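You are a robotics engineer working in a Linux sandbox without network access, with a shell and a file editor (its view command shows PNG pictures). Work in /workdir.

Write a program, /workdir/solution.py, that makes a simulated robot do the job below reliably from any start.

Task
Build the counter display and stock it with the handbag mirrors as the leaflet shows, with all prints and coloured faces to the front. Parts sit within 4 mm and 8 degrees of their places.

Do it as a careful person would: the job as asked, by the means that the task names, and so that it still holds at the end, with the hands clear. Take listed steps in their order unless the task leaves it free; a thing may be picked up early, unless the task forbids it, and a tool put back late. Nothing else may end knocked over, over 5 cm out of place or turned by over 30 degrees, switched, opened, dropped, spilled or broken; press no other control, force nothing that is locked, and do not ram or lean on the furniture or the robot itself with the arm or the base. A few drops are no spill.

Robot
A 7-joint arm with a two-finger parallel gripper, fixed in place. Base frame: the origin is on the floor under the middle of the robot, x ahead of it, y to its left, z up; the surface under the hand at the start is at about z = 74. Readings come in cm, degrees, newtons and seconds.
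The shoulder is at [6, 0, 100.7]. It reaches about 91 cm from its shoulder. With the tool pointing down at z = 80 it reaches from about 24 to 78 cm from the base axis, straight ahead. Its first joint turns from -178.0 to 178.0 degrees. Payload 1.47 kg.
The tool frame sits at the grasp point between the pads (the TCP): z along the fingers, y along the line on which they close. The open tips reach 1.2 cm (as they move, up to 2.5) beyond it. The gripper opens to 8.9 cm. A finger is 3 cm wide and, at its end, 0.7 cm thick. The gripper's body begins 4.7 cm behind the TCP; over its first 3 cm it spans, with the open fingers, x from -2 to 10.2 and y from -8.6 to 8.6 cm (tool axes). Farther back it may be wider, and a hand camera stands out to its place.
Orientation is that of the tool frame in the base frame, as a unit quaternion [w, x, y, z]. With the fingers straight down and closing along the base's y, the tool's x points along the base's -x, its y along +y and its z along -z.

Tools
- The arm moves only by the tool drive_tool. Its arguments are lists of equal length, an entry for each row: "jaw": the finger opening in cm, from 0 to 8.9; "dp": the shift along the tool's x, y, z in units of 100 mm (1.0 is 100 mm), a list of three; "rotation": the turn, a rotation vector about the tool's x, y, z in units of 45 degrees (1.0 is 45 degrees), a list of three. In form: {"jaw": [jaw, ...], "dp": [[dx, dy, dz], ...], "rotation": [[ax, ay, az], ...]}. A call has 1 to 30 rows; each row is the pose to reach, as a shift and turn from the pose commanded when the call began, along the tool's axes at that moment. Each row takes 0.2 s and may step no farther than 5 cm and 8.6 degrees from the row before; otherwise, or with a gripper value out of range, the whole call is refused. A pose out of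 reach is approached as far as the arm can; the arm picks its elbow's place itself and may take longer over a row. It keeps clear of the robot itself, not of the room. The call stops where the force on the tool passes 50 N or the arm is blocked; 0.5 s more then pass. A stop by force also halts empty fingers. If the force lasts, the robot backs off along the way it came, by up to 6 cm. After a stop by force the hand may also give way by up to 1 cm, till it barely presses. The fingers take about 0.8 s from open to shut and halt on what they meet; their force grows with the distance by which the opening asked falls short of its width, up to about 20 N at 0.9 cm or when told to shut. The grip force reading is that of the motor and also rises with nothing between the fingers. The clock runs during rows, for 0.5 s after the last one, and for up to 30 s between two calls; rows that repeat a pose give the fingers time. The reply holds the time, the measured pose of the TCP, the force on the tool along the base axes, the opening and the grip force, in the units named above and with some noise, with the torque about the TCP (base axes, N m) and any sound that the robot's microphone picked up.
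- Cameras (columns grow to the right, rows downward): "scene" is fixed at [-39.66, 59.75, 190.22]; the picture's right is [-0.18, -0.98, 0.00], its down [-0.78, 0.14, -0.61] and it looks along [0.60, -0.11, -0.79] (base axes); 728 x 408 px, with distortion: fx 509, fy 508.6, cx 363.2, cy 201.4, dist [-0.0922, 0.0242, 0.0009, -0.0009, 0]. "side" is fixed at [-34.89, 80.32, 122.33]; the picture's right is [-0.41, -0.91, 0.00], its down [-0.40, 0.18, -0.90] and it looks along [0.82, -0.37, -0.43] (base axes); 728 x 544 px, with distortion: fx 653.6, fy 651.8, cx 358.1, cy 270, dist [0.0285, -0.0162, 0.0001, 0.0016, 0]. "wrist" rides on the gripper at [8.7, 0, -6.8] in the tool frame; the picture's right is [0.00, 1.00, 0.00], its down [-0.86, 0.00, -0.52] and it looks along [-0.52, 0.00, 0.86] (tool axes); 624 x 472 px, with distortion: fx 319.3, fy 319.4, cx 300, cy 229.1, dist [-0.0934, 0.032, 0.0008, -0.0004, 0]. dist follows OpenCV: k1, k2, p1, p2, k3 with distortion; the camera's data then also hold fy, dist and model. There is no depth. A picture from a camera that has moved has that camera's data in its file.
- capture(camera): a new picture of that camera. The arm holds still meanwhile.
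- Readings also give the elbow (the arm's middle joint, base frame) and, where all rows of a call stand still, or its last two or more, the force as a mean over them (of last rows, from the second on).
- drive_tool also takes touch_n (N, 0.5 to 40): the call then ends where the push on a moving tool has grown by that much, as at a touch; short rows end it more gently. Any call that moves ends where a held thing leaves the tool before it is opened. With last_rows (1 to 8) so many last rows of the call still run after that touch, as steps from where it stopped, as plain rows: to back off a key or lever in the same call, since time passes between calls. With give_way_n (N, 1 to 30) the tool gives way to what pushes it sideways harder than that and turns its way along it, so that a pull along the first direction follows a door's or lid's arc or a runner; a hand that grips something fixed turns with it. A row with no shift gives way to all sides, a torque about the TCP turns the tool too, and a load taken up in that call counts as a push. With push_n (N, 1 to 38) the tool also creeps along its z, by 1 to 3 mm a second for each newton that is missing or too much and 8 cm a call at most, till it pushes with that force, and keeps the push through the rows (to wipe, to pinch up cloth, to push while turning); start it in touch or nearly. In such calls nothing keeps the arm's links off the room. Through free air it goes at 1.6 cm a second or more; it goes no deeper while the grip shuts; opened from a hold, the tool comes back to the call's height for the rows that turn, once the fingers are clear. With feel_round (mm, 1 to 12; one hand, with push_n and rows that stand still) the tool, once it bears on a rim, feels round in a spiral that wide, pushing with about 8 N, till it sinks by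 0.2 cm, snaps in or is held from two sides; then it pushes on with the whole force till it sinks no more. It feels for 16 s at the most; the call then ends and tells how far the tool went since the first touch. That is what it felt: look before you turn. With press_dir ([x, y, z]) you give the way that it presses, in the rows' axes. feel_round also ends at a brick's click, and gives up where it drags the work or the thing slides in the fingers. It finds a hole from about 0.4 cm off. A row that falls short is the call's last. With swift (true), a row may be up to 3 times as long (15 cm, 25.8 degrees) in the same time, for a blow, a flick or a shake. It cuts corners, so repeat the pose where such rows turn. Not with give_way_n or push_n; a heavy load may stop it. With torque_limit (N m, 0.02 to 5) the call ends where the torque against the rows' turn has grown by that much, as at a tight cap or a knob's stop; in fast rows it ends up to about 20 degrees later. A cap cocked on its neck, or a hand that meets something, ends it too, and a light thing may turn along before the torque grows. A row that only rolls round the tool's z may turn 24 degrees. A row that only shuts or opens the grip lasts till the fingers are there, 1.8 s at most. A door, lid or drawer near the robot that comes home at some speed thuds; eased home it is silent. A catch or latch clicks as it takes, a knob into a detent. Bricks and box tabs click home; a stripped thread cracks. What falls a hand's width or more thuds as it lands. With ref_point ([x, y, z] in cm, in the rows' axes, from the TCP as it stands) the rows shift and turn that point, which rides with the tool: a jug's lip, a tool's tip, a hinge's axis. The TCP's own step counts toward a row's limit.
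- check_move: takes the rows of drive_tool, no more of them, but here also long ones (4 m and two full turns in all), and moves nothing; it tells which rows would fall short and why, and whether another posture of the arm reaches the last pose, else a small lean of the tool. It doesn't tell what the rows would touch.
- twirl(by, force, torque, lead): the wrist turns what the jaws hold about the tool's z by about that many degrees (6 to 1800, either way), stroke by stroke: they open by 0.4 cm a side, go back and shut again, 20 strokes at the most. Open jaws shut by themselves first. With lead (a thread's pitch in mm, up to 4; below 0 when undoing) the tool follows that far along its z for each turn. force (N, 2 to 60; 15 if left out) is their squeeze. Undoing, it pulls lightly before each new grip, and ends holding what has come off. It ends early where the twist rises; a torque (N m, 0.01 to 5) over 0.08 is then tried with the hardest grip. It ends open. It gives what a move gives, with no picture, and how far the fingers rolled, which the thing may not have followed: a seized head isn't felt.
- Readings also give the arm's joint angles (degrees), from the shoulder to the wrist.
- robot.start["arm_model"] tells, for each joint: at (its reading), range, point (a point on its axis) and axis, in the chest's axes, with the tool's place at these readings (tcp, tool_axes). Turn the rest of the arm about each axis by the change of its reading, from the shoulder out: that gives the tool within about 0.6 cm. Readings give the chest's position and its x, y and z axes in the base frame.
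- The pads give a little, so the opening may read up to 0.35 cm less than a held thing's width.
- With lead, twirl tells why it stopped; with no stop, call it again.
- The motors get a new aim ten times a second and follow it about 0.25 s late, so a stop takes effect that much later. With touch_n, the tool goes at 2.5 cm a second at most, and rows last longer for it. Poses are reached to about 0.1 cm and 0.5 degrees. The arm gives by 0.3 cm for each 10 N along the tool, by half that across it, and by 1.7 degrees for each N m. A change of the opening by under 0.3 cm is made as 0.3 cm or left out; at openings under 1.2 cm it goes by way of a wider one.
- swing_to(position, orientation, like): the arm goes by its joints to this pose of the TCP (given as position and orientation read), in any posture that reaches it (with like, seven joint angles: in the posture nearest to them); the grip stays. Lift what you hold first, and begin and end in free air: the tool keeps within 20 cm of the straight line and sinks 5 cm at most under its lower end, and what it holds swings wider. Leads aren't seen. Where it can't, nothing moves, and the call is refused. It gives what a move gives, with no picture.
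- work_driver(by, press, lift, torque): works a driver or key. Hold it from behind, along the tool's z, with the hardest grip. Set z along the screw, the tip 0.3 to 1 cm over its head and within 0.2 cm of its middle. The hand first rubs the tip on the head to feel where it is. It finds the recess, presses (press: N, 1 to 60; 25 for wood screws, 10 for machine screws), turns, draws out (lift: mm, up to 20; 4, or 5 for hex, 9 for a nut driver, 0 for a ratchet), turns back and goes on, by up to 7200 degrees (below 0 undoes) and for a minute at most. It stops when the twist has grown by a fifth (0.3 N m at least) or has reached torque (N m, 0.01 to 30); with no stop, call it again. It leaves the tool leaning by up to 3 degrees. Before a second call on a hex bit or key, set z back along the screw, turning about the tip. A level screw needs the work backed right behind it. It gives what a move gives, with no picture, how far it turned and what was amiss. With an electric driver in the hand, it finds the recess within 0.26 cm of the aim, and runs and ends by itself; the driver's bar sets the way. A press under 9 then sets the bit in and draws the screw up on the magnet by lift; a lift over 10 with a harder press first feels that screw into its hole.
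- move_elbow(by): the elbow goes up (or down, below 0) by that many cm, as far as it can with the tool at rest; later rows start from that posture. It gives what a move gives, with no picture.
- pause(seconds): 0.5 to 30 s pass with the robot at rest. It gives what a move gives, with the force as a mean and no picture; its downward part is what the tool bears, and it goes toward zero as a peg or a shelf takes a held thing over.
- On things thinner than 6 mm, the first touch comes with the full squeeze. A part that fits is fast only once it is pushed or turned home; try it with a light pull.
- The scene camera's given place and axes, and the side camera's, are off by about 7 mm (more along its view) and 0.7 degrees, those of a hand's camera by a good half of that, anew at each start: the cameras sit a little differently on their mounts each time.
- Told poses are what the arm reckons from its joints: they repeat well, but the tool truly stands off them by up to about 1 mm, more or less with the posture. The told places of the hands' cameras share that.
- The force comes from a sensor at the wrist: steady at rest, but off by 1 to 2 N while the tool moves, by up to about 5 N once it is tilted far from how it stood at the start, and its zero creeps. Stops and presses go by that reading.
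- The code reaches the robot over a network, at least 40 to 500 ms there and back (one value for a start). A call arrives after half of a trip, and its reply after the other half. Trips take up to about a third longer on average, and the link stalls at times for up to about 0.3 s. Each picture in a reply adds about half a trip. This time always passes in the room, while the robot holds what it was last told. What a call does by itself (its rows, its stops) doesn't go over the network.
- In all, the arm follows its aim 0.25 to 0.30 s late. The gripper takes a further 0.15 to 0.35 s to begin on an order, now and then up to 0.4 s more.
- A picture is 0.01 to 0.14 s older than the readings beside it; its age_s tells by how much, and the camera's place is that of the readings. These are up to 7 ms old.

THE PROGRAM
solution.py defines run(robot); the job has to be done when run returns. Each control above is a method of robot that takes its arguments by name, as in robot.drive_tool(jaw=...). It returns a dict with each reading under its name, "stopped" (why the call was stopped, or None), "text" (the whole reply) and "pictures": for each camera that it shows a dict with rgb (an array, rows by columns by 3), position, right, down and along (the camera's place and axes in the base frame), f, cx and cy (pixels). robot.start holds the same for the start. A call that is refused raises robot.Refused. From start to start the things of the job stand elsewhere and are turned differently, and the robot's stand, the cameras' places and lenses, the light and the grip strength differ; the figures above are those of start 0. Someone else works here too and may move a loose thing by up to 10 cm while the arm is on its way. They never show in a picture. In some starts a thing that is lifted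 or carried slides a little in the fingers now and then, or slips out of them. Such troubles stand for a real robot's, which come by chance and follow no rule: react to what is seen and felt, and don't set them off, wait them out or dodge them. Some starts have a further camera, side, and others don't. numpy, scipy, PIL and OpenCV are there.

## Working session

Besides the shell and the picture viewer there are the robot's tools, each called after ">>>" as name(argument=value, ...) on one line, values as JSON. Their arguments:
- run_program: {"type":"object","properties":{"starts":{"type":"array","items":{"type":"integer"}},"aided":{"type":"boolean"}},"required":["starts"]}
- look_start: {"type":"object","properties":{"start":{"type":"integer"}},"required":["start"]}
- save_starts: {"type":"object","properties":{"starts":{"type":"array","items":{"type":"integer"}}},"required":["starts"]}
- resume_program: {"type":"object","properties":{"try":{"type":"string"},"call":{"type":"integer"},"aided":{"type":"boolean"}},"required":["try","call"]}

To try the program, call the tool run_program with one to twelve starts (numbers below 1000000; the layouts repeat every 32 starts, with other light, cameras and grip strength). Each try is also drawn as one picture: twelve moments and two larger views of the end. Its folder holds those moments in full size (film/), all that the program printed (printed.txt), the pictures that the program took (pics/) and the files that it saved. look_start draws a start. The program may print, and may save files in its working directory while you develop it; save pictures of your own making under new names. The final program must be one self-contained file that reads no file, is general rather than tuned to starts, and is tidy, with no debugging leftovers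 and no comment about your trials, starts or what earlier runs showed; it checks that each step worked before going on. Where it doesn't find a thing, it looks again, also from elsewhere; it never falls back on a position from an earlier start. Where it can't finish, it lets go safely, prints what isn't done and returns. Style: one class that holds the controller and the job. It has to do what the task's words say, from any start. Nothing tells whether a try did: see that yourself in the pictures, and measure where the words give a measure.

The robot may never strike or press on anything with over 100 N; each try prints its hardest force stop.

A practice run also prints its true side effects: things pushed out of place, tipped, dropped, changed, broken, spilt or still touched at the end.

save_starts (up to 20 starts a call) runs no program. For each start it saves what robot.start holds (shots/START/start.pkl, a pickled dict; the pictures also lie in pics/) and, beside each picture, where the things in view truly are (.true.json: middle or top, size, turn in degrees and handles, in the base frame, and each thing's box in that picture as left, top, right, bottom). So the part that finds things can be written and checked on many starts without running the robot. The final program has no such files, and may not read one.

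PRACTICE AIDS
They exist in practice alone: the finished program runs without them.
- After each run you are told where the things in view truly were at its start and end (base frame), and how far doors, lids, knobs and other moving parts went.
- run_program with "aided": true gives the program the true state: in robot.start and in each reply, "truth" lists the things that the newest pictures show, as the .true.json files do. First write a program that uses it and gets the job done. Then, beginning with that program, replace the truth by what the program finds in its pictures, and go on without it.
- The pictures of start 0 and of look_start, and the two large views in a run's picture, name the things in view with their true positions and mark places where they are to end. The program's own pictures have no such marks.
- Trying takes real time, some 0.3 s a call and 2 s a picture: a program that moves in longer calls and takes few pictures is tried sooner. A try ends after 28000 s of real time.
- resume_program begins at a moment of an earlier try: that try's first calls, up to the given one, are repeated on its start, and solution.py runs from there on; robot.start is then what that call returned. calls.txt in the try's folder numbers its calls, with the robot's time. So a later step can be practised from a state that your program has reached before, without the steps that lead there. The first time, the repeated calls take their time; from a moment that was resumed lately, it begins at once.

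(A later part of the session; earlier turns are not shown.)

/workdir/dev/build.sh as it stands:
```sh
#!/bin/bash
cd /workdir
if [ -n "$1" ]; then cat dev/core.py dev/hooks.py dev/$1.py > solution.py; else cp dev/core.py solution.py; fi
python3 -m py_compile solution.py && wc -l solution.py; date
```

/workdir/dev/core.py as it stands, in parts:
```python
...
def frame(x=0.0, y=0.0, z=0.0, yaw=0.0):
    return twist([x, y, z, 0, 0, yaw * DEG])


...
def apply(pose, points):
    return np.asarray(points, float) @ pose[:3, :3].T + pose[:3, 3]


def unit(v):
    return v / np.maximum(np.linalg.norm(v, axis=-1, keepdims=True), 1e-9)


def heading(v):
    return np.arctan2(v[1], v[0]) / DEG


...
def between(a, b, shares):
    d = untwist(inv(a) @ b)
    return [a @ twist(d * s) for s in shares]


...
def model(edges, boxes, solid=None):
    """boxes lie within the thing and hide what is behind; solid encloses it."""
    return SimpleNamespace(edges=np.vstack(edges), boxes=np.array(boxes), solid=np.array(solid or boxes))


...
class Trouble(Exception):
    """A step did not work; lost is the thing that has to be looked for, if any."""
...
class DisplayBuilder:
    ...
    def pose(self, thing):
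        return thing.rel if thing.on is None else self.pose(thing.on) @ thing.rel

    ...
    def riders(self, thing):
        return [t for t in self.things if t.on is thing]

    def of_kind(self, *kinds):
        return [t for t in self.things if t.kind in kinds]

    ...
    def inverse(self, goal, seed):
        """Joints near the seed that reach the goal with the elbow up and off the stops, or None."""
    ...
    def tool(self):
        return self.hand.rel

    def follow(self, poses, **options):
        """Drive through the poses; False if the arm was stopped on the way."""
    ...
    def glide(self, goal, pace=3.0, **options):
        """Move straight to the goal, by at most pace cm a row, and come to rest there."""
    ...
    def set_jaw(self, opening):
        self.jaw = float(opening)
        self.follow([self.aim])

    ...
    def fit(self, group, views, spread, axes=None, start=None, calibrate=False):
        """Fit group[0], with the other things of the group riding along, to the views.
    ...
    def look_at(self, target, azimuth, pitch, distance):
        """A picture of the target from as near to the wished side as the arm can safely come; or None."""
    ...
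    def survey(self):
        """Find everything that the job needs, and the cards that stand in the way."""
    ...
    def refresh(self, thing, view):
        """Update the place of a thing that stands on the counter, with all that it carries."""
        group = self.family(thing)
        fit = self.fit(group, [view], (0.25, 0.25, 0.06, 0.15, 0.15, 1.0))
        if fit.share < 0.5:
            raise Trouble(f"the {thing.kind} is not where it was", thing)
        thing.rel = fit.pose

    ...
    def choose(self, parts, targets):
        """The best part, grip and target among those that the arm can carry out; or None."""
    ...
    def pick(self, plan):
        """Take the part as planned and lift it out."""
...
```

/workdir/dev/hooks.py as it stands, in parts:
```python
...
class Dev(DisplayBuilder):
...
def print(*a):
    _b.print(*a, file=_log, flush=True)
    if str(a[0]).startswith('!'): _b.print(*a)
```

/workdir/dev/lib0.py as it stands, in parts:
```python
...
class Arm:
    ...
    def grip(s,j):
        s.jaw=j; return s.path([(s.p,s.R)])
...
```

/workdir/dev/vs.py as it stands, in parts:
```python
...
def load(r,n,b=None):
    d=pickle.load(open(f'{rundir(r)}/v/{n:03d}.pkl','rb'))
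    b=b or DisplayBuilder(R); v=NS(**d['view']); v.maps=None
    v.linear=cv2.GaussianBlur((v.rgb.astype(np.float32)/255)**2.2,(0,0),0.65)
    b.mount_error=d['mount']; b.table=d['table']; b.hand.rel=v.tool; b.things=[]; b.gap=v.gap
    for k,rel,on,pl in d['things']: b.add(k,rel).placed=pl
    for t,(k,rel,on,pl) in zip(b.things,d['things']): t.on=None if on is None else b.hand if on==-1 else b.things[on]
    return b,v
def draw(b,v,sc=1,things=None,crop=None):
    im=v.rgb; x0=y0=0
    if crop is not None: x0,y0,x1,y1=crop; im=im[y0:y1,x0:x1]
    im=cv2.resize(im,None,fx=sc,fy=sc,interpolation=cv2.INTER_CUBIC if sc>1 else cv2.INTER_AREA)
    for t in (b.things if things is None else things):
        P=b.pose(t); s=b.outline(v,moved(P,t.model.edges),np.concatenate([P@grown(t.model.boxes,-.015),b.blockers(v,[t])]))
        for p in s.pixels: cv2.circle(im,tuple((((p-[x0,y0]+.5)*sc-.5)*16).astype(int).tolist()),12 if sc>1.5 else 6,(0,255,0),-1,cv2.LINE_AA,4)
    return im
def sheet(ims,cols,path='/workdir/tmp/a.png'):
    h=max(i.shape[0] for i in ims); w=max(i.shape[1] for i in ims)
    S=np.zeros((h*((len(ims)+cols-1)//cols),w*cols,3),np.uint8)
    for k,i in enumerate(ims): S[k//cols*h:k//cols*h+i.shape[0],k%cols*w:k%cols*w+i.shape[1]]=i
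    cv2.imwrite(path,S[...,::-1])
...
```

View /workdir/tmp/a.png

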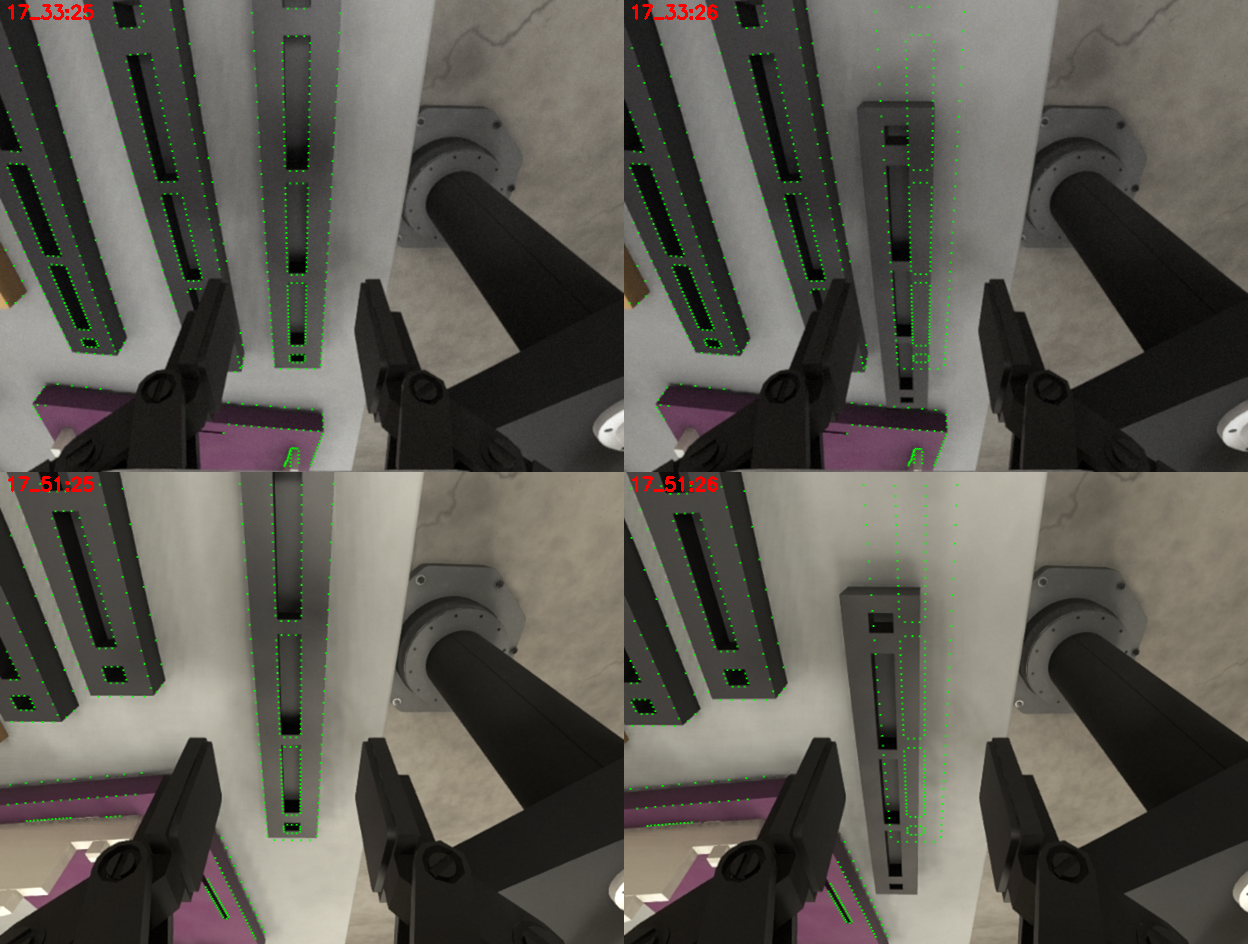

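```bash
cd /workdir && awk '/== blue mirror of the top row/{f=1} f' runs/017_start60/log.txt | grep -v "fit base\|fit step" | cut -c1-200 | head -48; echo; awk '/== pink mirror of the bottom row/{f=1} f' runs/017_start36/log.txt | grep  "glide\|TRUTH" | cut -c1-200 | head -24
```

```text
== blue mirror of the top row 571.0
 plan blue cost 1.04 grip [0.0, 0.25, 4.7] look [-0. -1. -0.] z [ 0.  0. -1.] open 4.8 0.4s
   fit mirror rack+7 v[79] share 0.65 n 895 d [0.02, -0.0, -0.03, 0.04, -0.02, 0.06] sd [0.01, 0.01, 0.02, 0.12, 0.1, 0.06] 0.5s
   fit blue+0 v[79] share 0.64 n 86 d [-0.0, 0.01, 0.0, 0.05, 0.01, -0.04] sd [0.02, 0.03, 0.03, 0.31, 0.3, 0.38] 0.1s
     glide 0.5 {'touch_n': 6} err [0.02, -0.01, 0.03, 0.05, -0.16, -0.07] F [ 0.  -0.4 -0.4]
   fit mirror rack+7 v[80] share 0.60 n 558 d [0.02, -0.01, 0.02, -0.02, 0.07, -0.06] sd [0.01, 0.01, 0.01, 0.08, 0.09, 0.06] 0.4s
   fit blue+0 v[80] share 0.54 n 85 d [-0.01, -0.02, -0.0, -0.09, 0.01, -0.06] sd [0.01, 0.02, 0.02, 0.29, 0.23, 0.32] 0.0s
     shut 3.36 27.7 [-0.1  -0.32 -0.5 ]
     TRUTH v81 handbag mirror off(tool axes) [-0.08  0.04 -0.05] dz 0.06 tilt 0 vs 0 yaw 0 gap 3.36
   fit blue*+0 v[81] share 0.56 n 86 d [0.01, 0.01, -0.0, -0.03, 0.19, -0.28] sd [0.01, 0.01, 0.01, 0.23, 0.16, 0.31] 0.0s
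   fit blue*+0 v[81] share 0.67 n 86 d [-0.06, 0.0, -0.03, -0.33, 1.55, -0.68] sd [0.04, 0.01, 0.04, 0.27, 0.35, 0.31] 0.1s
     note across -0.06 along 0.02 turn 1.5 gain 0.11
     TRUTH v82 handbag mirror off(tool axes) [-0.05  0.03  0.91] dz -0.91 tilt 0 vs 0 yaw -7 gap 3.0
   fit blue*+0 v[82] share 0.17 n 70 d [0.0, -0.02, 0.0, 0.01, 0.02, 0.17] sd [0.02, 0.02, 0.01, 0.28, 0.19, 0.4] 0.0s
   fit blue*+0 v[82] share 0.63 n 82 d [0.32, -0.09, 0.51, -1.15, -1.52, 4.04] sd [0.06, 0.02, 0.07, 0.39, 0.41, 0.35] 0.0s
     note across 0.59 along 0.13 turn -1.5 gain 0.46
     TRUTH v83 handbag mirror off(tool axes) [-0.31  0.05  0.41] dz -0.42 tilt 2 vs 0 yaw -3 gap 3.0
   fit blue*+0 v[83] share 0.21 n 70 d [-0.01, -0.01, -0.0, -0.11, 0.01, 0.11] sd [0.01, 0.02, 0.01, 0.3, 0.19, 0.42] 0.0s
   fit blue*+0 v[83] share 0.55 n 82 d [0.07, -0.05, 0.8, -0.73, -0.52, 2.94] sd [0.07, 0.02, 0.07, 0.37, 0.45, 0.45] 0.0s
     note across 0.63 along 0.51 turn -0.5 gain 0.34
   reply t 613.8 stopped in row 8: the force on the tool changed by as much as was aske []
     glide 0.1 {'touch_n': 5} err [-0.01, 0.01, 1.72, 0.24, -0.14, 0.01] F [ 0.6 -0.1 -0.5]
     TRUTH v84 handbag mirror off(tool axes) [-0.12  0.08  0.15] dz -0.16 tilt 2 vs 1 yaw -4 gap 3.0
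   fit blue*+0 v[84] share 0.20 n 70 d [-0.0, 0.02, 0.0, 0.02, -0.03, 0.16] sd [0.01, 0.02, 0.01, 0.3, 0.19, 0.42] 0.0s
   fit blue*+0 v[84] share 0.56 n 83 d [0.1, -0.05, 0.77, -1.01, 0.24, 2.96] sd [0.06, 0.02, 0.06, 0.36, 0.44, 0.43] 0.0s
     note across 0.63 along 0.46 turn 0.2 gain 0.36
   reply t 620.5 stopped in row 7: the force on the tool changed by as much as was aske []
     glide 0.1 {'touch_n': 5} err [0.02, 0.01, 1.74, -0.14, -0.09, 0.16] F [ 0.  -0.2  0.2]
     TRUTH v85 handbag mirror off(tool axes) [-0.16  0.01  0.2 ] dz -0.20 tilt 1 vs 0 yaw -4 gap 3.0
   fit blue*+0 v[85] share 0.21 n 70 d [-0.01, 0.01, -0.0, -0.03, 0.01, 0.11] sd [0.01, 0.02, 0.01, 0.31, 0.19, 0.42] 0.0s
   fit blue*+0 v[85] share 0.55 n 90 d [-0.16, 0.01, 1.1, -0.76, 0.91, 2.94] sd [0.05, 0.02, 0.05, 0.33, 0.38, 0.4] 0.0s
     note across 0.68 along 0.88 turn 0.9 gain 0.35
   reply t 627.7 stopped in row 10: the force on the tool changed by as much as was ask []
     glide 0.1 {'touch_n': 5} err [0.0, 0.02, 1.42, 0.03, 0.2, 0.29] F [ 0.3 -0.2 -0.3]
     TRUTH v86 handbag mirror off(tool axes) [ 0.11 -0.03 -0.18] dz 0.18 tilt 1 vs 1 yaw -4 gap 3.0
   fit blue*+0 v[86] share 0.21 n 70 d [-0.01, -0.01, -0.0, -0.22, -0.01, 0.16] sd [0.01, 0.02, 0.01, 0.3, 0.19, 0.4] 0.0s
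   fit blue*+0 v[86] share 0.57 n 83 d [0.12, -0.05, 0.77, -0.73, 0.03, 3.49] sd [0.06, 0.02, 0.07, 0.39, 0.43, 0.4] 0.0s
     note across 0.64 along 0.45 turn 0.0 gain 0.36
   reply t 634.3 stopped in row 7: the force on the tool changed by as much as was aske []
     glide 0.1 {'touch_n': 5} err [0.01, 0.0, 1.74, -0.12, 0.15, 0.24] F [-0.4 -0.3 -0.2]
     TRUTH v87 handbag mirror off(tool axes) [-0.16  0.02  0.19] dz -0.19 tilt 1 vs 0 yaw -3 gap 3.0
   fit blue*+0 v[87] share 0.21 n 70 d [-0.0, 0.02, -0.0, -0.01, -0.01, 0.12] sd [0.01, 0.02, 0.01, 0.31, 0.19, 0.4] 0.0s
   fit blue*+0 v[87] share 0.50 n 88 d [-0.08, -0.0, 1.01, -0.57, 1.18, 2.74] sd [0.06, 0.02, 0.06, 0.36, 0.43, 0.48] 0.0s
     note across 0.68 along 0.76 turn 1.2 gain 0.30
   reply t 641.7 stopped in row 11: the force on the tool changed by as much as was ask []
     glide 0.1 {'touch_n': 5} err [0.03, -0.02, 1.46, 0.03, -0.09, 0.08] F [ 0.  -0.4 -0.2]
     TRUTH v88 handbag mirror off(tool axes) [ 0.    0.   -0.03] dz 0.03 tilt 1 vs 1 yaw -4 gap 3.0
   fit blue*+0 v[88] share 0.24 n 70 d [-0.01, 0.02, -0.0, -0.19, -0.0, 0.27] sd [0.01, 0.02, 0.01, 0.3, 0.19, 0.4] 0.0s

     glide 0.5 {'touch_n': 6} err [-0.01, 0.02, 0.01, -0.15, 0.0, 0.04] F [-1.3 -0.9 -0.4]
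     TRUTH v125 handbag mirror off(tool axes) [ 0.04  0.09 -0.03] dz 0.03 tilt 0 vs 0 yaw 0 gap 3.4
     TRUTH v126 handbag mirror off(tool axes) [ 0.06 -0.02  1.04] dz -1.04 tilt 2 vs 0 yaw 7 gap 2.99
     TRUTH v127 handbag mirror off(tool axes) [-0.16  0.02  0.41] dz -0.41 tilt 1 vs 0 yaw 3 gap 2.99
     glide 0.1 {'touch_n': 5} err [-0.01, 0.01, 2.06, 0.07, 0.2, 0.15] F [-1.2 -1.3  0.2]
     TRUTH v128 handbag mirror off(tool axes) [-0.16  0.01  0.36] dz -0.36 tilt 3 vs 0 yaw 5 gap 2.99
     glide 0.1 {'touch_n': 5} err [-0.02, -0.02, 1.95, -0.01, 0.12, -0.08] F [-1.3 -1.   0. ]
     TRUTH v129 handbag mirror off(tool axes) [-0.19  0.02  0.36] dz -0.36 tilt 2 vs 0 yaw 4 gap 2.99
     glide 0.1 {'touch_n': 5} err [0.03, -0.03, 2.07, -0.03, -0.17, -0.16] F [-1.2 -1.2 -0.2]
     TRUTH v130 handbag mirror off(tool axes) [-0.18 -0.03  0.28] dz -0.28 tilt 2 vs 1 yaw 4 gap 2.99
     glide 0.1 {'touch_n': 5} err [0.03, 0.03, 2.1, -0.15, -0.26, 0.22] F [-1.3 -1.4  0.5]
     TRUTH v131 handbag mirror off(tool axes) [-0.16  0.02  0.32] dz -0.32 tilt 3 vs 1 yaw 5 gap 2.99
     glide 0.1 {'touch_n': 5} err [0.04, 0.02, 1.94, 0.09, -0.21, 0.06] F [-1.2 -1.2  0.2]
     TRUTH v132 handbag mirror off(tool axes) [-0.05  0.02  0.33] dz -0.33 tilt 3 vs 1 yaw 5 gap 2.99
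     glide 0.1 {'touch_n': 5} err [0.03, 0.01, 2.02, -0.19, 0.0, -0.04] F [-1.7 -1.5  0.2]
     TRUTH v133 handbag mirror off(tool axes) [-0.15  0.03  0.34] dz -0.34 tilt 3 vs 0 yaw 4 gap 2.99
     glide 0.1 {'touch_n': 5} err [0.02, -0.03, 2.14, 0.11, -0.14, -0.21] F [-1.6 -1.3  0.9]
     TRUTH v134 handbag mirror off(tool axes) [-0.14 -0.03  0.37] dz -0.37 tilt 4 vs 1 yaw 5 gap 2.99
     glide 0.1 {'touch_n': 5} err [0.05, 0.05, 1.92, 0.03, -0.14, -0.12] F [-1.1 -0.6 -0.1]
     TRUTH v135 handbag mirror off(tool axes) [-0.12 -0.    0.39] dz -0.38 tilt 4 vs 1 yaw 3 gap 2.99
     glide 0.1 {'touch_n': 5} err [0.03, 0.01, 2.07, 0.14, -0.09, 0.02] F [-1.4 -1.   0.1]
     TRUTH v136 handbag mirror off(tool axes) [-0.16  0.03  0.35] dz -0.33 tilt 3 vs 0 yaw 5 gap 2.99
     glide 0.1 {'touch_n': 5} err [0.11, 0.04, 1.99, -0.07, 0.17, 0.09] F [-1.1 -0.9  0.1]
     TRUTH v137 handbag mirror off(tool axes) [-0.13  0.01  0.35] dz -0.34 tilt 4 vs 0 yaw 4 gap 2.99
```

```bash
cd /workdir && cat > dev/sl.py <<'E'
import sys,re,glob,numpy as np
for f in sorted(sum((glob.glob(f'/workdir/runs/{int(r):03d}_start*/log.txt') for r in sys.argv[1:]),[])):
    for blk in open(f).read().split('\n== ')[1:]:
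        name=blk.split('\n')[0]
        T=[l.strip() for l in blk.split('\n') if 'TRUTH' in l]
        V=[np.array(re.search(r'axes\) \[(.*?)\]',l).group(1).split(),float) for l in T]
        Y=[re.search(r'tilt (\S+) vs (\S+) yaw (\S+)',l).groups() for l in T]
        if len(T)>1 and np.abs(V).max()<2.5 and (np.abs(V).max()>0.33 or ('post' not in name and max(abs(float(y[2])) for y in Y)>2) or max(abs(float(y[0])-float(y[1])) for y in Y)>2):
            print(f.split('/')[-2],name)
            for l in T[:3]: print('    ',l[6:].replace('off(tool axes)',''))
E
python3 dev/sl.py 16 17
```

```text
016_start34 price ticket 333.6
     v57 price ticket  [ 0.07 -0.08 -0.03] dz 0.02 tilt 0 vs 1 yaw -0 gap 0.4
     v58 price ticket  [ 0.24 -0.    0.  ] dz -0.00 tilt 1 vs 0 yaw 0 gap 0.4
     v59 price ticket  [-0.27  0.02  0.43] dz -0.42 tilt 2 vs 1 yaw -1 gap 0.4
016_start36 bottom step 172.6
     v32 slotted step  [0.06 0.04 0.13] dz -0.13 tilt 0 vs 0 yaw 0 gap 3.6
     v33 slotted step  [ 0.1  -0.02  0.52] dz -0.52 tilt 0 vs 0 yaw -0 gap 3.6
     v34 slotted step  [ 0.1  -0.07  0.07] dz -0.07 tilt 0 vs 0 yaw 0 gap 3.6
016_start37 header sign 381.6
     v63 header sign  [-0.03 -0.03 -0.09] dz 0.06 tilt 0 vs 0 yaw -0 gap 0.47
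     v64 header sign  [-0.14  0.04  0.34] dz -0.36 tilt 1 vs 0 yaw 0 gap 0.47
     v65 header sign  [-0.14  0.07  0.3 ] dz -0.33 tilt 1 vs 0 yaw 0 gap 0.47
016_start39 yellow mirror of the top row 468.8
     v75 handbag mirror  [0.   0.01 0.03] dz -0.03 tilt 0 vs 0 yaw -0 gap 3.37
     v76 handbag mirror  [-0.11  0.    0.49] dz -0.49 tilt 1 vs 0 yaw 0 gap 3.26
     v77 handbag mirror  [-0.16 -0.04  0.13] dz -0.13 tilt 2 vs 0 yaw 0 gap 3.26
017_start36 yellow mirror of the middle row 649.0
     v107 handbag mirror  [0.16 0.09 0.62] dz -0.62 tilt 1 vs 1 yaw 0 gap 3.2
     v108 handbag mirror  [-0.05  0.1   0.45] dz -0.45 tilt 1 vs 0 yaw 0 gap 3.04
     v109 handbag mirror  [-0.04  0.11  0.15] dz -0.15 tilt 1 vs 0 yaw 0 gap 3.04
017_start36 pink mirror of the bottom row 765.6
     v125 handbag mirror  [ 0.04  0.09 -0.03] dz 0.03 tilt 0 vs 0 yaw 0 gap 3.4
     v126 handbag mirror  [ 0.06 -0.02  1.04] dz -1.04 tilt 2 vs 0 yaw 7 gap 2.99
     v127 handbag mirror  [-0.16  0.02  0.41] dz -0.41 tilt 1 vs 0 yaw 3 gap 2.99
017_start41 yellow mirror of the top row 463.1
     v75 handbag mirror  [-0.04  0.01 -0.03] dz 0.04 tilt 0 vs 0 yaw 1 gap 3.36
     v76 handbag mirror  [-0.02 -0.05  0.68] dz -0.68 tilt 1 vs 0 yaw 2 gap 3.16
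     v77 handbag mirror  [-0.3   0.03  0.37] dz -0.37 tilt 1 vs 0 yaw 1 gap 3.16
017_start60 bottom step 166.8
     v27 slotted step  [-0.02  0.11  0.07] dz -0.08 tilt 0 vs 0 yaw 0 gap 3.6
     v28 slotted step  [ 0.06 -0.11  0.53] dz -0.53 tilt 0 vs 0 yaw -0 gap 3.6
     v29 slotted step  [ 0.06 -0.02  0.11] dz -0.11 tilt 0 vs 0 yaw 0 gap 3.6
017_start60 header sign 435.1
     v63 header sign  [ 0.04 -0.01 -0.15] dz 0.15 tilt 1 vs 0 yaw 0 gap 0.48
     v64 header sign  [-0.04 -0.06 -0.47] dz 0.47 tilt 2 vs 0 yaw 0 gap 0.48
     v65 header sign  [-0.01  0.08 -0.15] dz 0.15 tilt 0 vs 0 yaw 0 gap 0.48
017_start60 blue mirror of the top row 571.0
     v81 handbag mirror  [-0.08  0.04 -0.05] dz 0.06 tilt 0 vs 0 yaw 0 gap 3.36
     v82 handbag mirror  [-0.05  0.03  0.91] dz -0.91 tilt 0 vs 0 yaw -7 gap 3.0
     v83 handbag mirror  [-0.31  0.05  0.41] dz -0.42 tilt 2 vs 0 yaw -3 gap 3.0
```

```bash
cd /workdir && python3 - <<'E'
import re,glob,numpy as np,collections
D=collections.defaultdict(list)
for f in sorted(glob.glob('runs/01[67]_start*/log.txt')):
    for l in open(f):
        m=re.match(r'\s+fit (.*?)(\*?)\+(\d+) v\[(\d+)\] share (\S+) n (\d+)',l)
        if m: D[m[1]+m[2]].append((float(m[5]),int(m[6]),f.split('/')[1][1:3]+'_'+f.split('start')[1].split('/')[0],int(m[4])))
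for k,v in D.items():
    s=np.array([x[0] for x in v]); print(k,len(v),np.percentile(s,[0,1,5,25,50,95]).round(2),'nmin',min(x[1] for x in v),sorted(v)[:4])
E
```

```text
sign rack 57 [0.82 0.82 0.83 0.92 0.94 0.98] nmin 187 [(0.82, 227, '17_32', 62), (0.82, 231, '17_56', 56), (0.83, 245, '17_41', 56), (0.83, 246, '16_36', 63)]
header 57 [0.69 0.7  0.75 0.8  0.86 0.91] nmin 80 [(0.69, 152, '17_36', 11), (0.71, 140, '17_60', 62), (0.75, 109, '16_38', 68), (0.75, 115, '17_32', 62)]
mirror rack 239 [0.48 0.49 0.54 0.64 0.69 0.84] nmin 285 [(0.48, 692, '17_36', 99), (0.49, 637, '17_36', 96), (0.49, 693, '17_36', 102), (0.5, 1054, '17_50', 12)]
parts rack 126 [0.75 0.76 0.79 0.82 0.85 0.92] nmin 115 [(0.75, 258, '17_41', 14), (0.76, 277, '16_35', 14), (0.77, 404, '16_34', 14), (0.78, 203, '17_58', 20)]
side 309 [0.   0.   0.   0.   0.   0.93] nmin 0 [(0.0, 0, '16_34', 28), (0.0, 0, '16_34', 28), (0.0, 0, '16_34', 29), (0.0, 0, '16_34', 34)]
side* 234 [0.6  0.61 0.64 0.79 0.88 0.93] nmin 42 [(0.6, 173, '17_32', 21), (0.6, 176, '17_61', 21), (0.61, 65, '17_40', 21), (0.61, 168, '17_32', 21)]
base 779 [0.47 0.65 0.68 0.74 0.8  0.95] nmin 73 [(0.47, 366, '16_36', 84), (0.55, 416, '16_36', 83), (0.62, 169, '17_42', 59), (0.63, 577, '16_36', 59)]
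step 378 [0.51 0.6  0.66 0.73 0.81 0.92] nmin 13 [(0.51, 13, '16_36', 83), (0.54, 34, '16_36', 77), (0.58, 21, '16_36', 78), (0.58, 315, '16_34', 101)]
step* 292 [0.35 0.41 0.65 0.7  0.76 0.88] nmin 155 [(0.35, 166, '16_36', 33), (0.36, 166, '17_60', 29), (0.39, 167, '16_36', 35), (0.41, 167, '16_36', 34)]
post 144 [0.   0.   0.   0.   0.82 0.93] nmin 0 [(0.0, 0, '16_34', 64), (0.0, 0, '16_34', 64), (0.0, 0, '16_34', 65), (0.0, 0, '16_34', 65)]
post* 168 [0.65 0.66 0.73 0.8  0.83 0.92] nmin 35 [(0.65, 78, '17_41', 51), (0.65, 84, '17_32', 51), (0.67, 84, '16_34', 45), (0.7, 84, '16_34', 46)]
ticket 42 [0.77 0.78 0.86 0.94 0.98 0.99] nmin 149 [(0.77, 156, '17_41', 56), (0.8, 156, '16_36', 63), (0.86, 156, '17_32', 56), (0.87, 156, '17_36', 60)]
ticket* 84 [0.56 0.72 0.8  0.9  0.93 0.98] nmin 80 [(0.56, 110, '17_61', 63), (0.75, 99, '17_36', 61), (0.77, 80, '16_34', 58), (0.77, 89, '17_58', 58)]
header* 88 [0.58 0.66 0.69 0.79 0.83 0.95] nmin 32 [(0.58, 60, '17_60', 63), (0.67, 49, '17_42', 64), (0.67, 81, '17_32', 64), (0.67, 81, '17_32', 65)]
pink 106 [0.47 0.47 0.49 0.56 0.62 0.8 ] nmin 84 [(0.47, 90, '16_34', 92), (0.47, 92, '17_58', 67), (0.48, 89, '17_41', 68), (0.49, 89, '16_37', 70)]
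pink* 236 [0.   0.23 0.26 0.59 0.66 0.77] nmin 0 [(0.0, 0, '16_36', 78), (0.0, 0, '16_36', 78), (0.23, 72, '17_36', 129), (0.24, 74, '17_36', 136)]
yellow 107 [0.4  0.44 0.48 0.54 0.61 0.82] nmin 84 [(0.4, 92, '17_60', 74), (0.44, 91, '17_36', 78), (0.45, 90, '17_32', 74), (0.48, 84, '16_36', 81)]
yellow* 214 [0.29 0.33 0.48 0.72 0.77 0.86] nmin 56 [(0.29, 80, '17_36', 108), (0.31, 93, '17_41', 76), (0.33, 79, '17_36', 109), (0.36, 89, '17_41', 77)]
blue 107 [0.5  0.52 0.54 0.62 0.68 0.77] nmin 83 [(0.5, 86, '17_36', 117), (0.52, 86, '16_34', 85), (0.52, 86, '17_36', 89), (0.52, 86, '17_41', 85)]
blue* 250 [0.17 0.19 0.22 0.63 0.7  0.79] nmin 69 [(0.17, 69, '17_60', 93), (0.17, 70, '17_60', 82), (0.19, 69, '17_60', 97), (0.19, 70, '17_60', 95)]
```

```bash
cd /workdir/dev && ls ../runs/017_start41/v | tail -5; ls ../runs/016_start37/v | tail -4; python3 - <<'E'
from vs import *
ims=[]
for r,n,c in (('17_60',74,(150,40,462,276)),('17_36',99,(150,40,462,276)),('17_50',12,(150,100,462,336))):
    b,v=load(r,n)
    ims+= [draw(b,v,2.5,[],c),draw(b,v,2.5,None,c)]
sheet(ims,2)
E
```

```text
093.pkl
094.pkl
095.pkl
096.pkl
097.pkl
118.pkl
119.pkl
120.pkl
121.pkl
```

View /workdir/tmp/a.png

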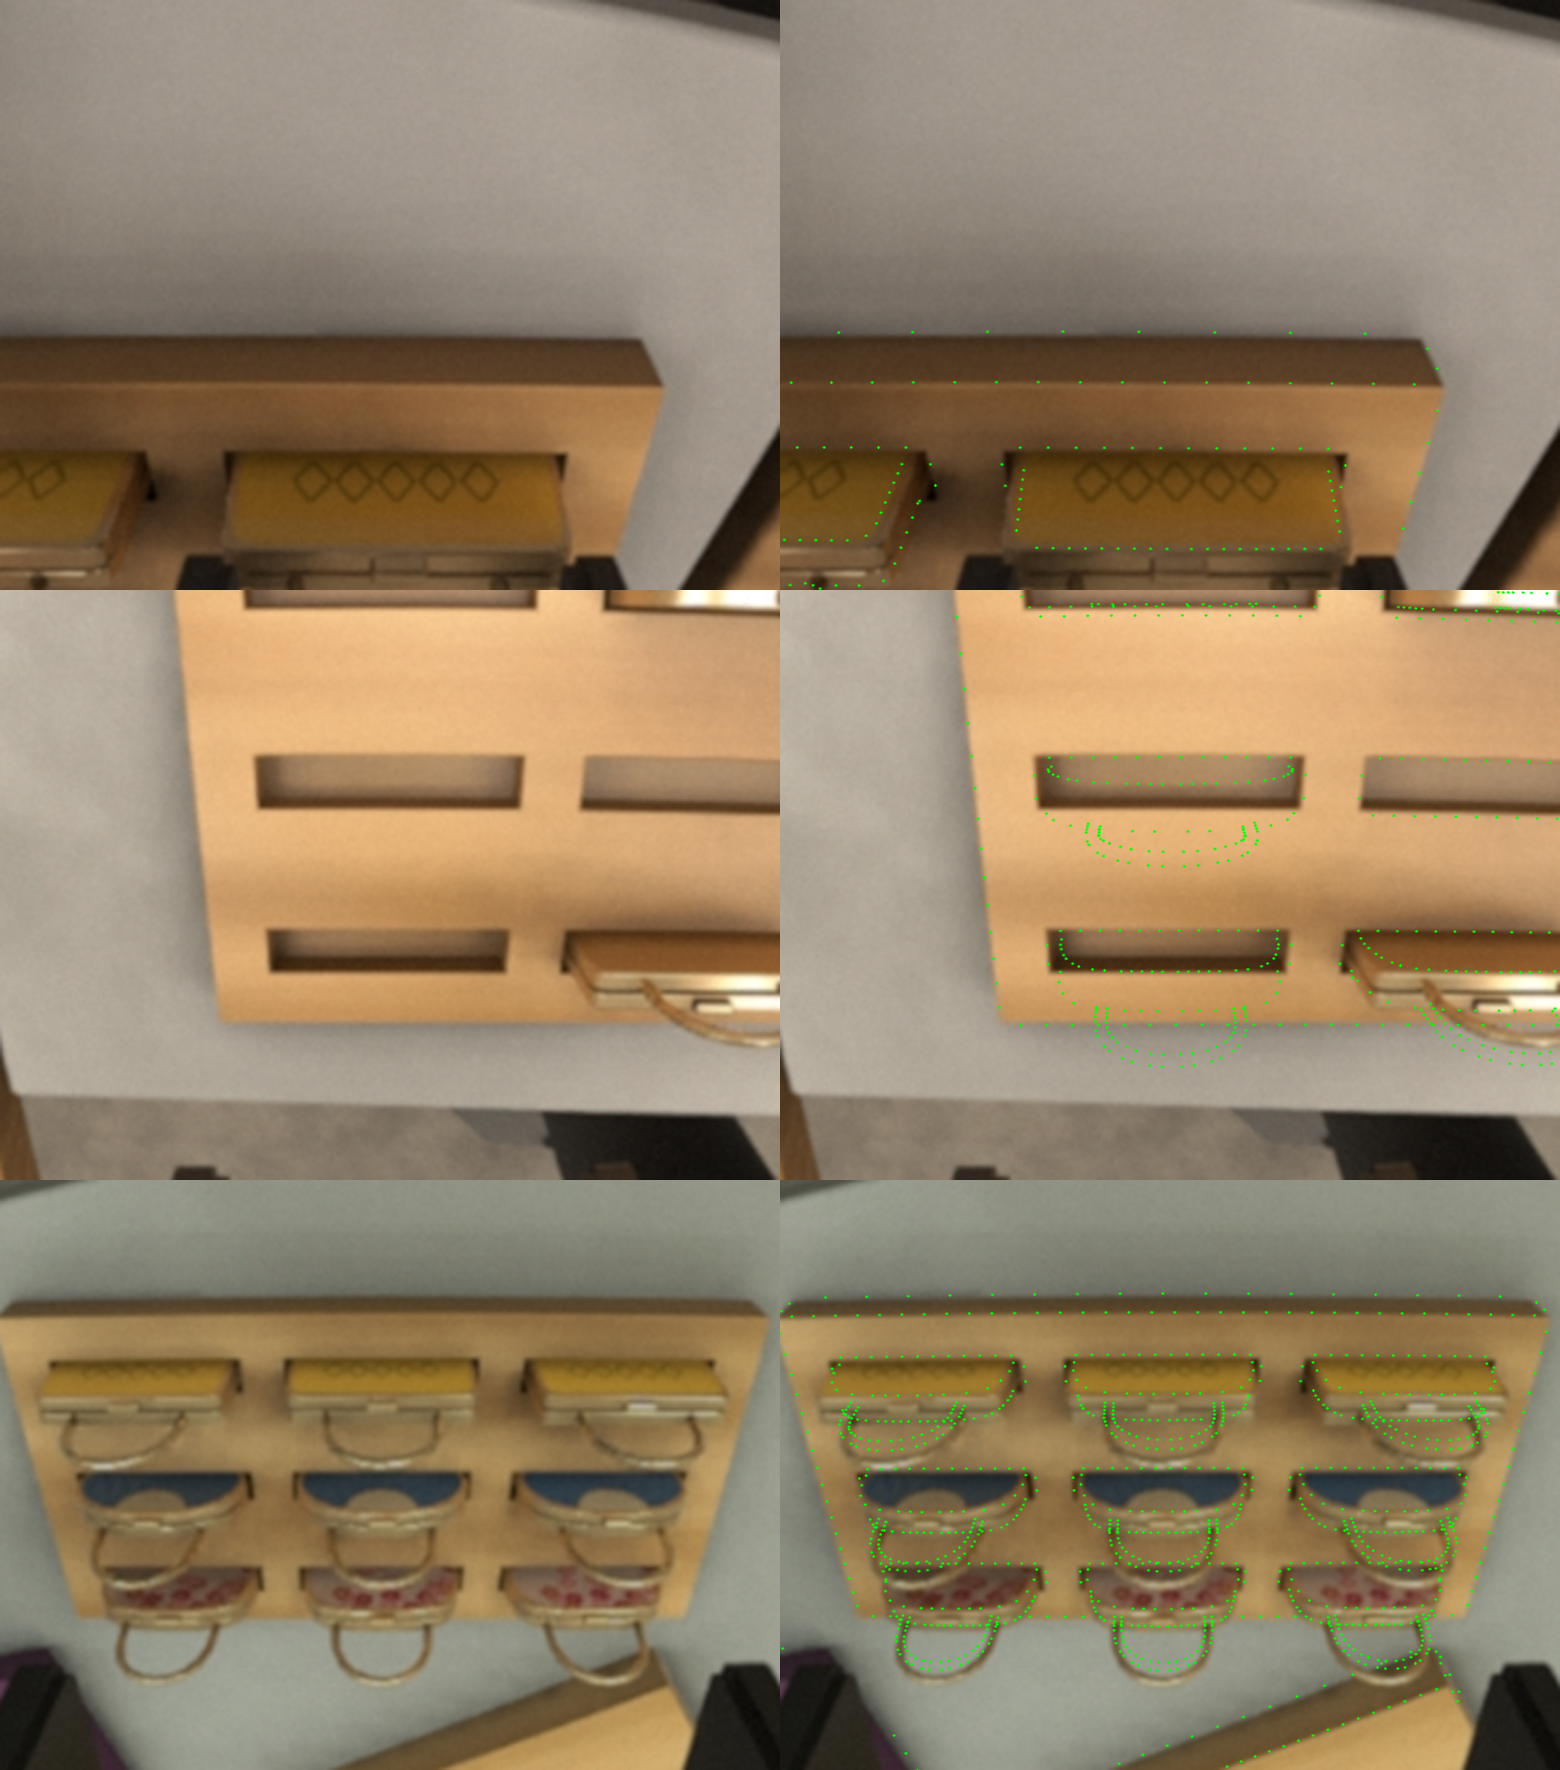

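```bash
cd /workdir/dev && python3 - <<'E'
from vs import *
ims=[]
for r,n,o in (('17_36',96,1),('17_36',97,0),('17_41',96,0),('17_41',97,0),('16_37',120,0),('16_37',121,0)):
    b,v=load(r,n)
    ims+= [draw(b,v,1.2,None if o else [])]
sheet(ims,2)
E
```

```text
(no output)
```

View /workdir/tmp/a.png

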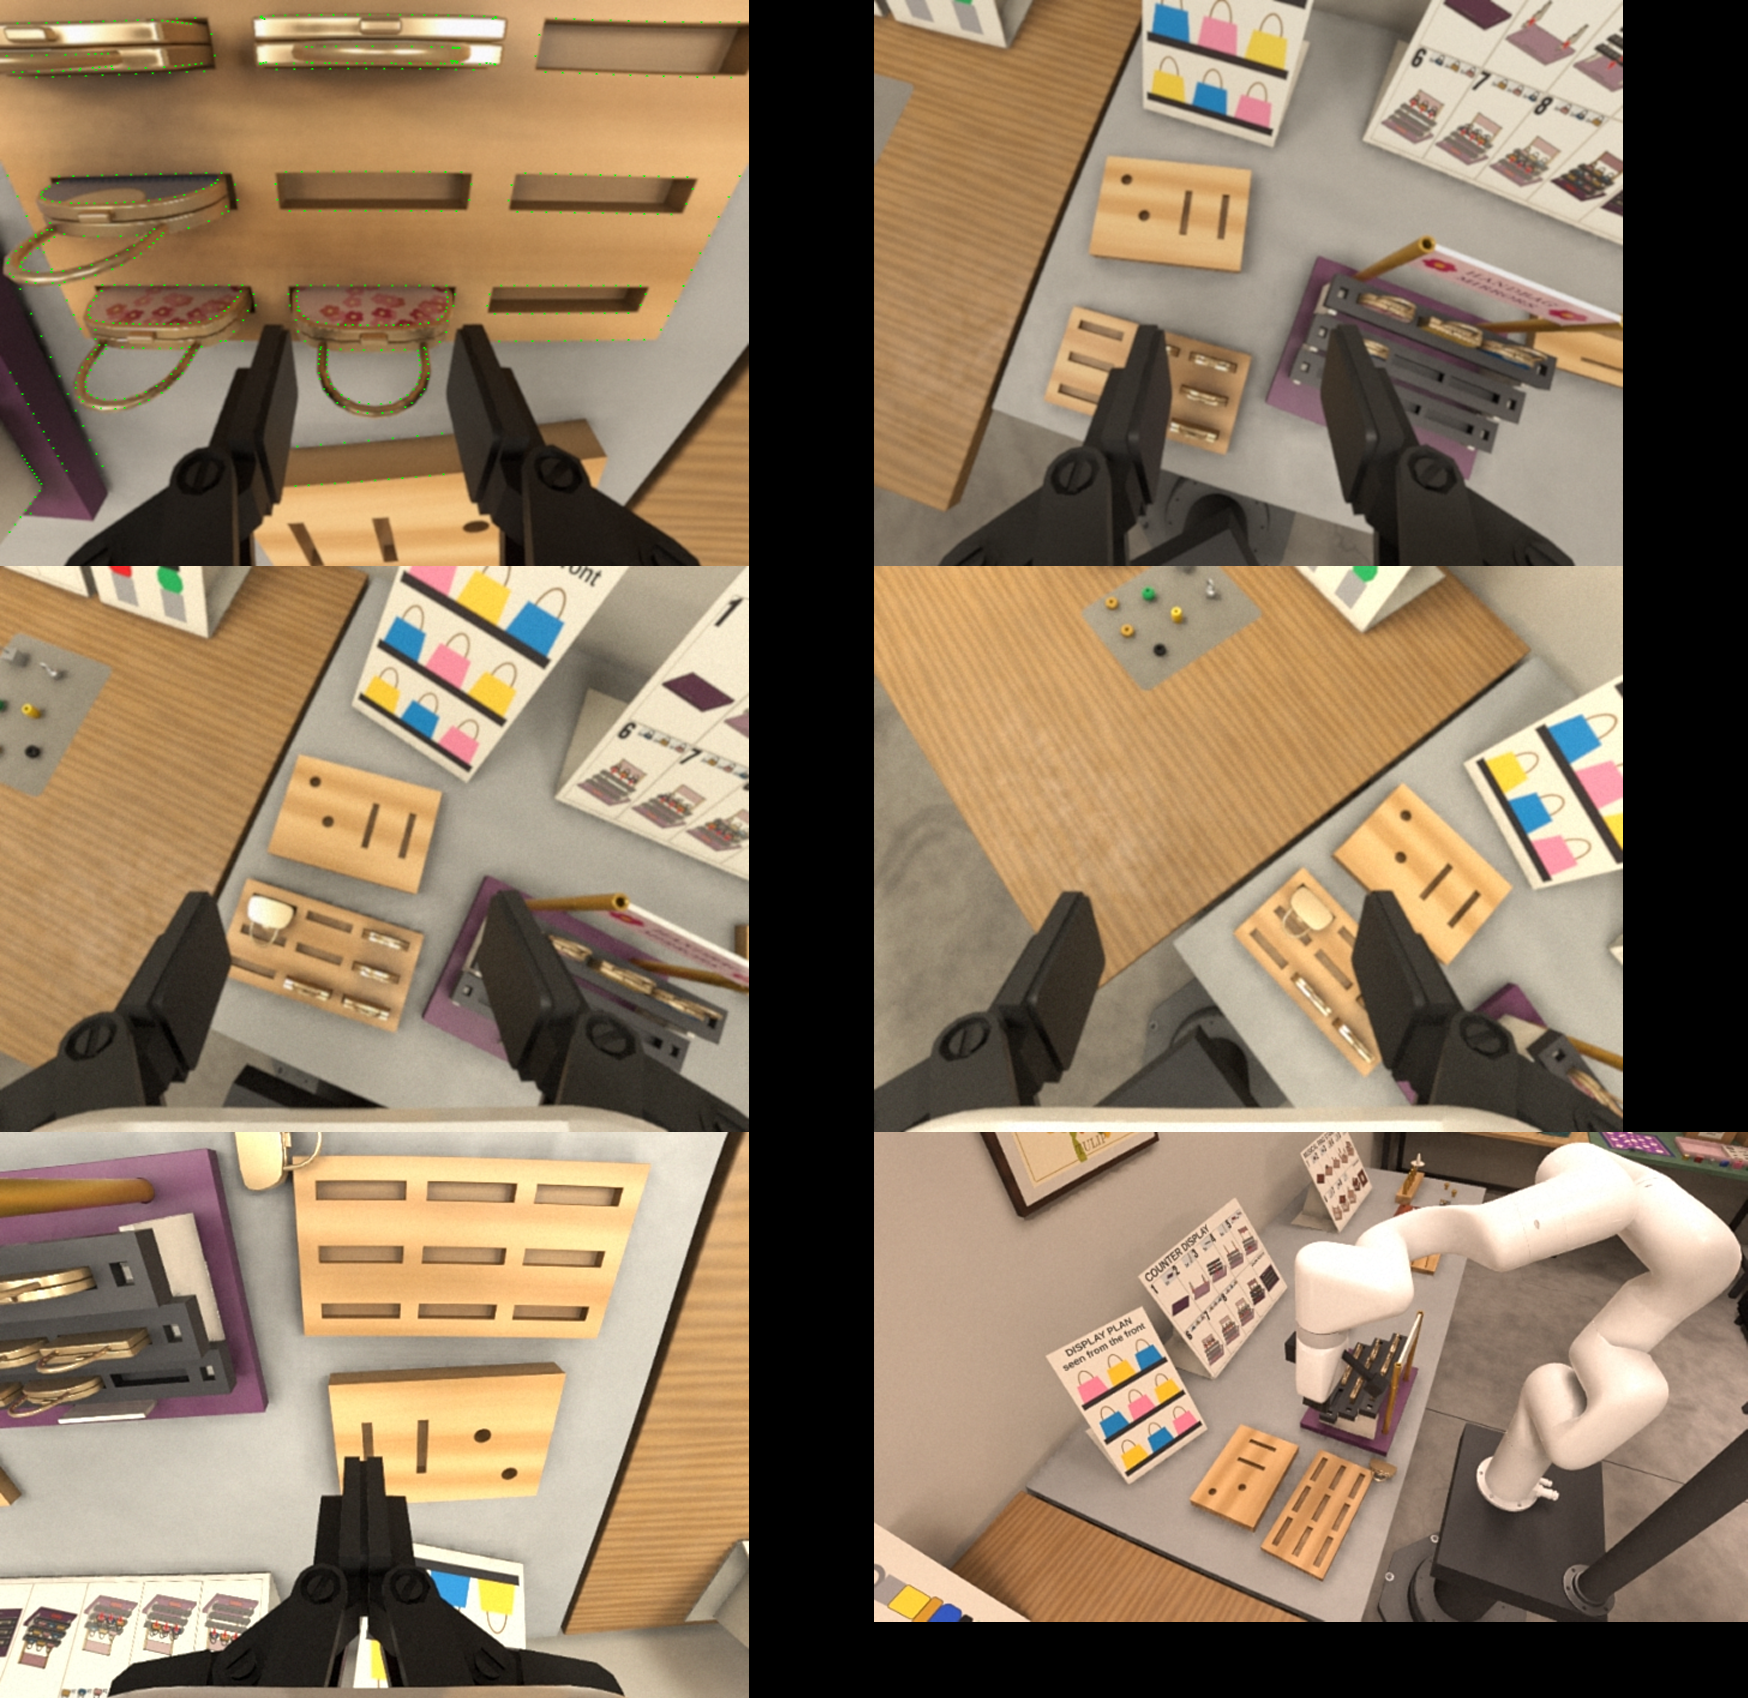

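```bash
cd /workdir
cat > dev/exp7.py <<'E'
def run(robot):
    b = Dev(robot); rng = np.random.default_rng(int(abs(b.joints[0]) * 1e4)); drops = []
    b.survey()
    for kind in ('yellow', 'side', 'ticket', 'pink', 'post', 'step', 'blue', 'header', 'side', 'post', 'step', 'pink', 'yellow', 'blue'):
        try:
            parts = b.of_kind(kind); part = parts[rng.integers(len(parts))]
            plan = b.choose([part], [b.pose(part)])
            if plan is None: continue
            b.pick(plan)
            way = unit((np.array([55, 5, 0]) - b.tool[:3, 3]) * [1, 1, 0])
            h = rng.uniform(5, 11); d = rng.uniform(0, 5)
            up = frame(z=h) @ b.aim
            if b.inverse(up, b.joints) is None: up = frame(*way * 5) @ up
            b.glide(up)
            end = frame(*way * d + [0, 0, 3]) @ b.aim
            b.jaw = min(8.9, plan.grip.width + 1.0)
            b.follow(between(b.aim, end, np.linspace(0, 1, 6)[1:]))
            P = b.pose(part); b.things = [t for t in b.things if t is not part]
            b.robot.pause(seconds=2); b.set_jaw(8.9)
            target = np.r_[apply(P, part.model.boxes[:, :3, 3].mean(0))[:2], b.table + 1]
            a = heading(target - b.shoulder)
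            V = [b.look_at(target, a + s, p, 32) for s, p in ((180, 85), (-100, 62), (100, 62), (20, 60))]
            drops.append((kind, P, [v.n for v in V if v is not None])); pickle.dump(drops, open('drops.pkl', 'wb'))
        except Trouble as e:
            print('! trouble', kind, e)
            if b.riders(b.hand): b.things = [t for t in b.things if t.on is not b.hand]
            b.glide(frame(z=8) @ b.aim)
    print('!', len(drops))
E
python3 - <<'E'
s=open('/workdir/dev/core.py').read()
s=s.replace("        if fit.share < 0.5:\n            raise Trouble(f\"the {thing.kind} is not where it was\", thing)","        if fit.share < 0.35:\n            raise Trouble(f\"the {thing.kind} is not where it was\", thing)")
open('/workdir/dev/core.py','w').write(s)
E
dev/build.sh exp7
```

```text
1288 solution.py
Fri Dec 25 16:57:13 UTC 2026
```

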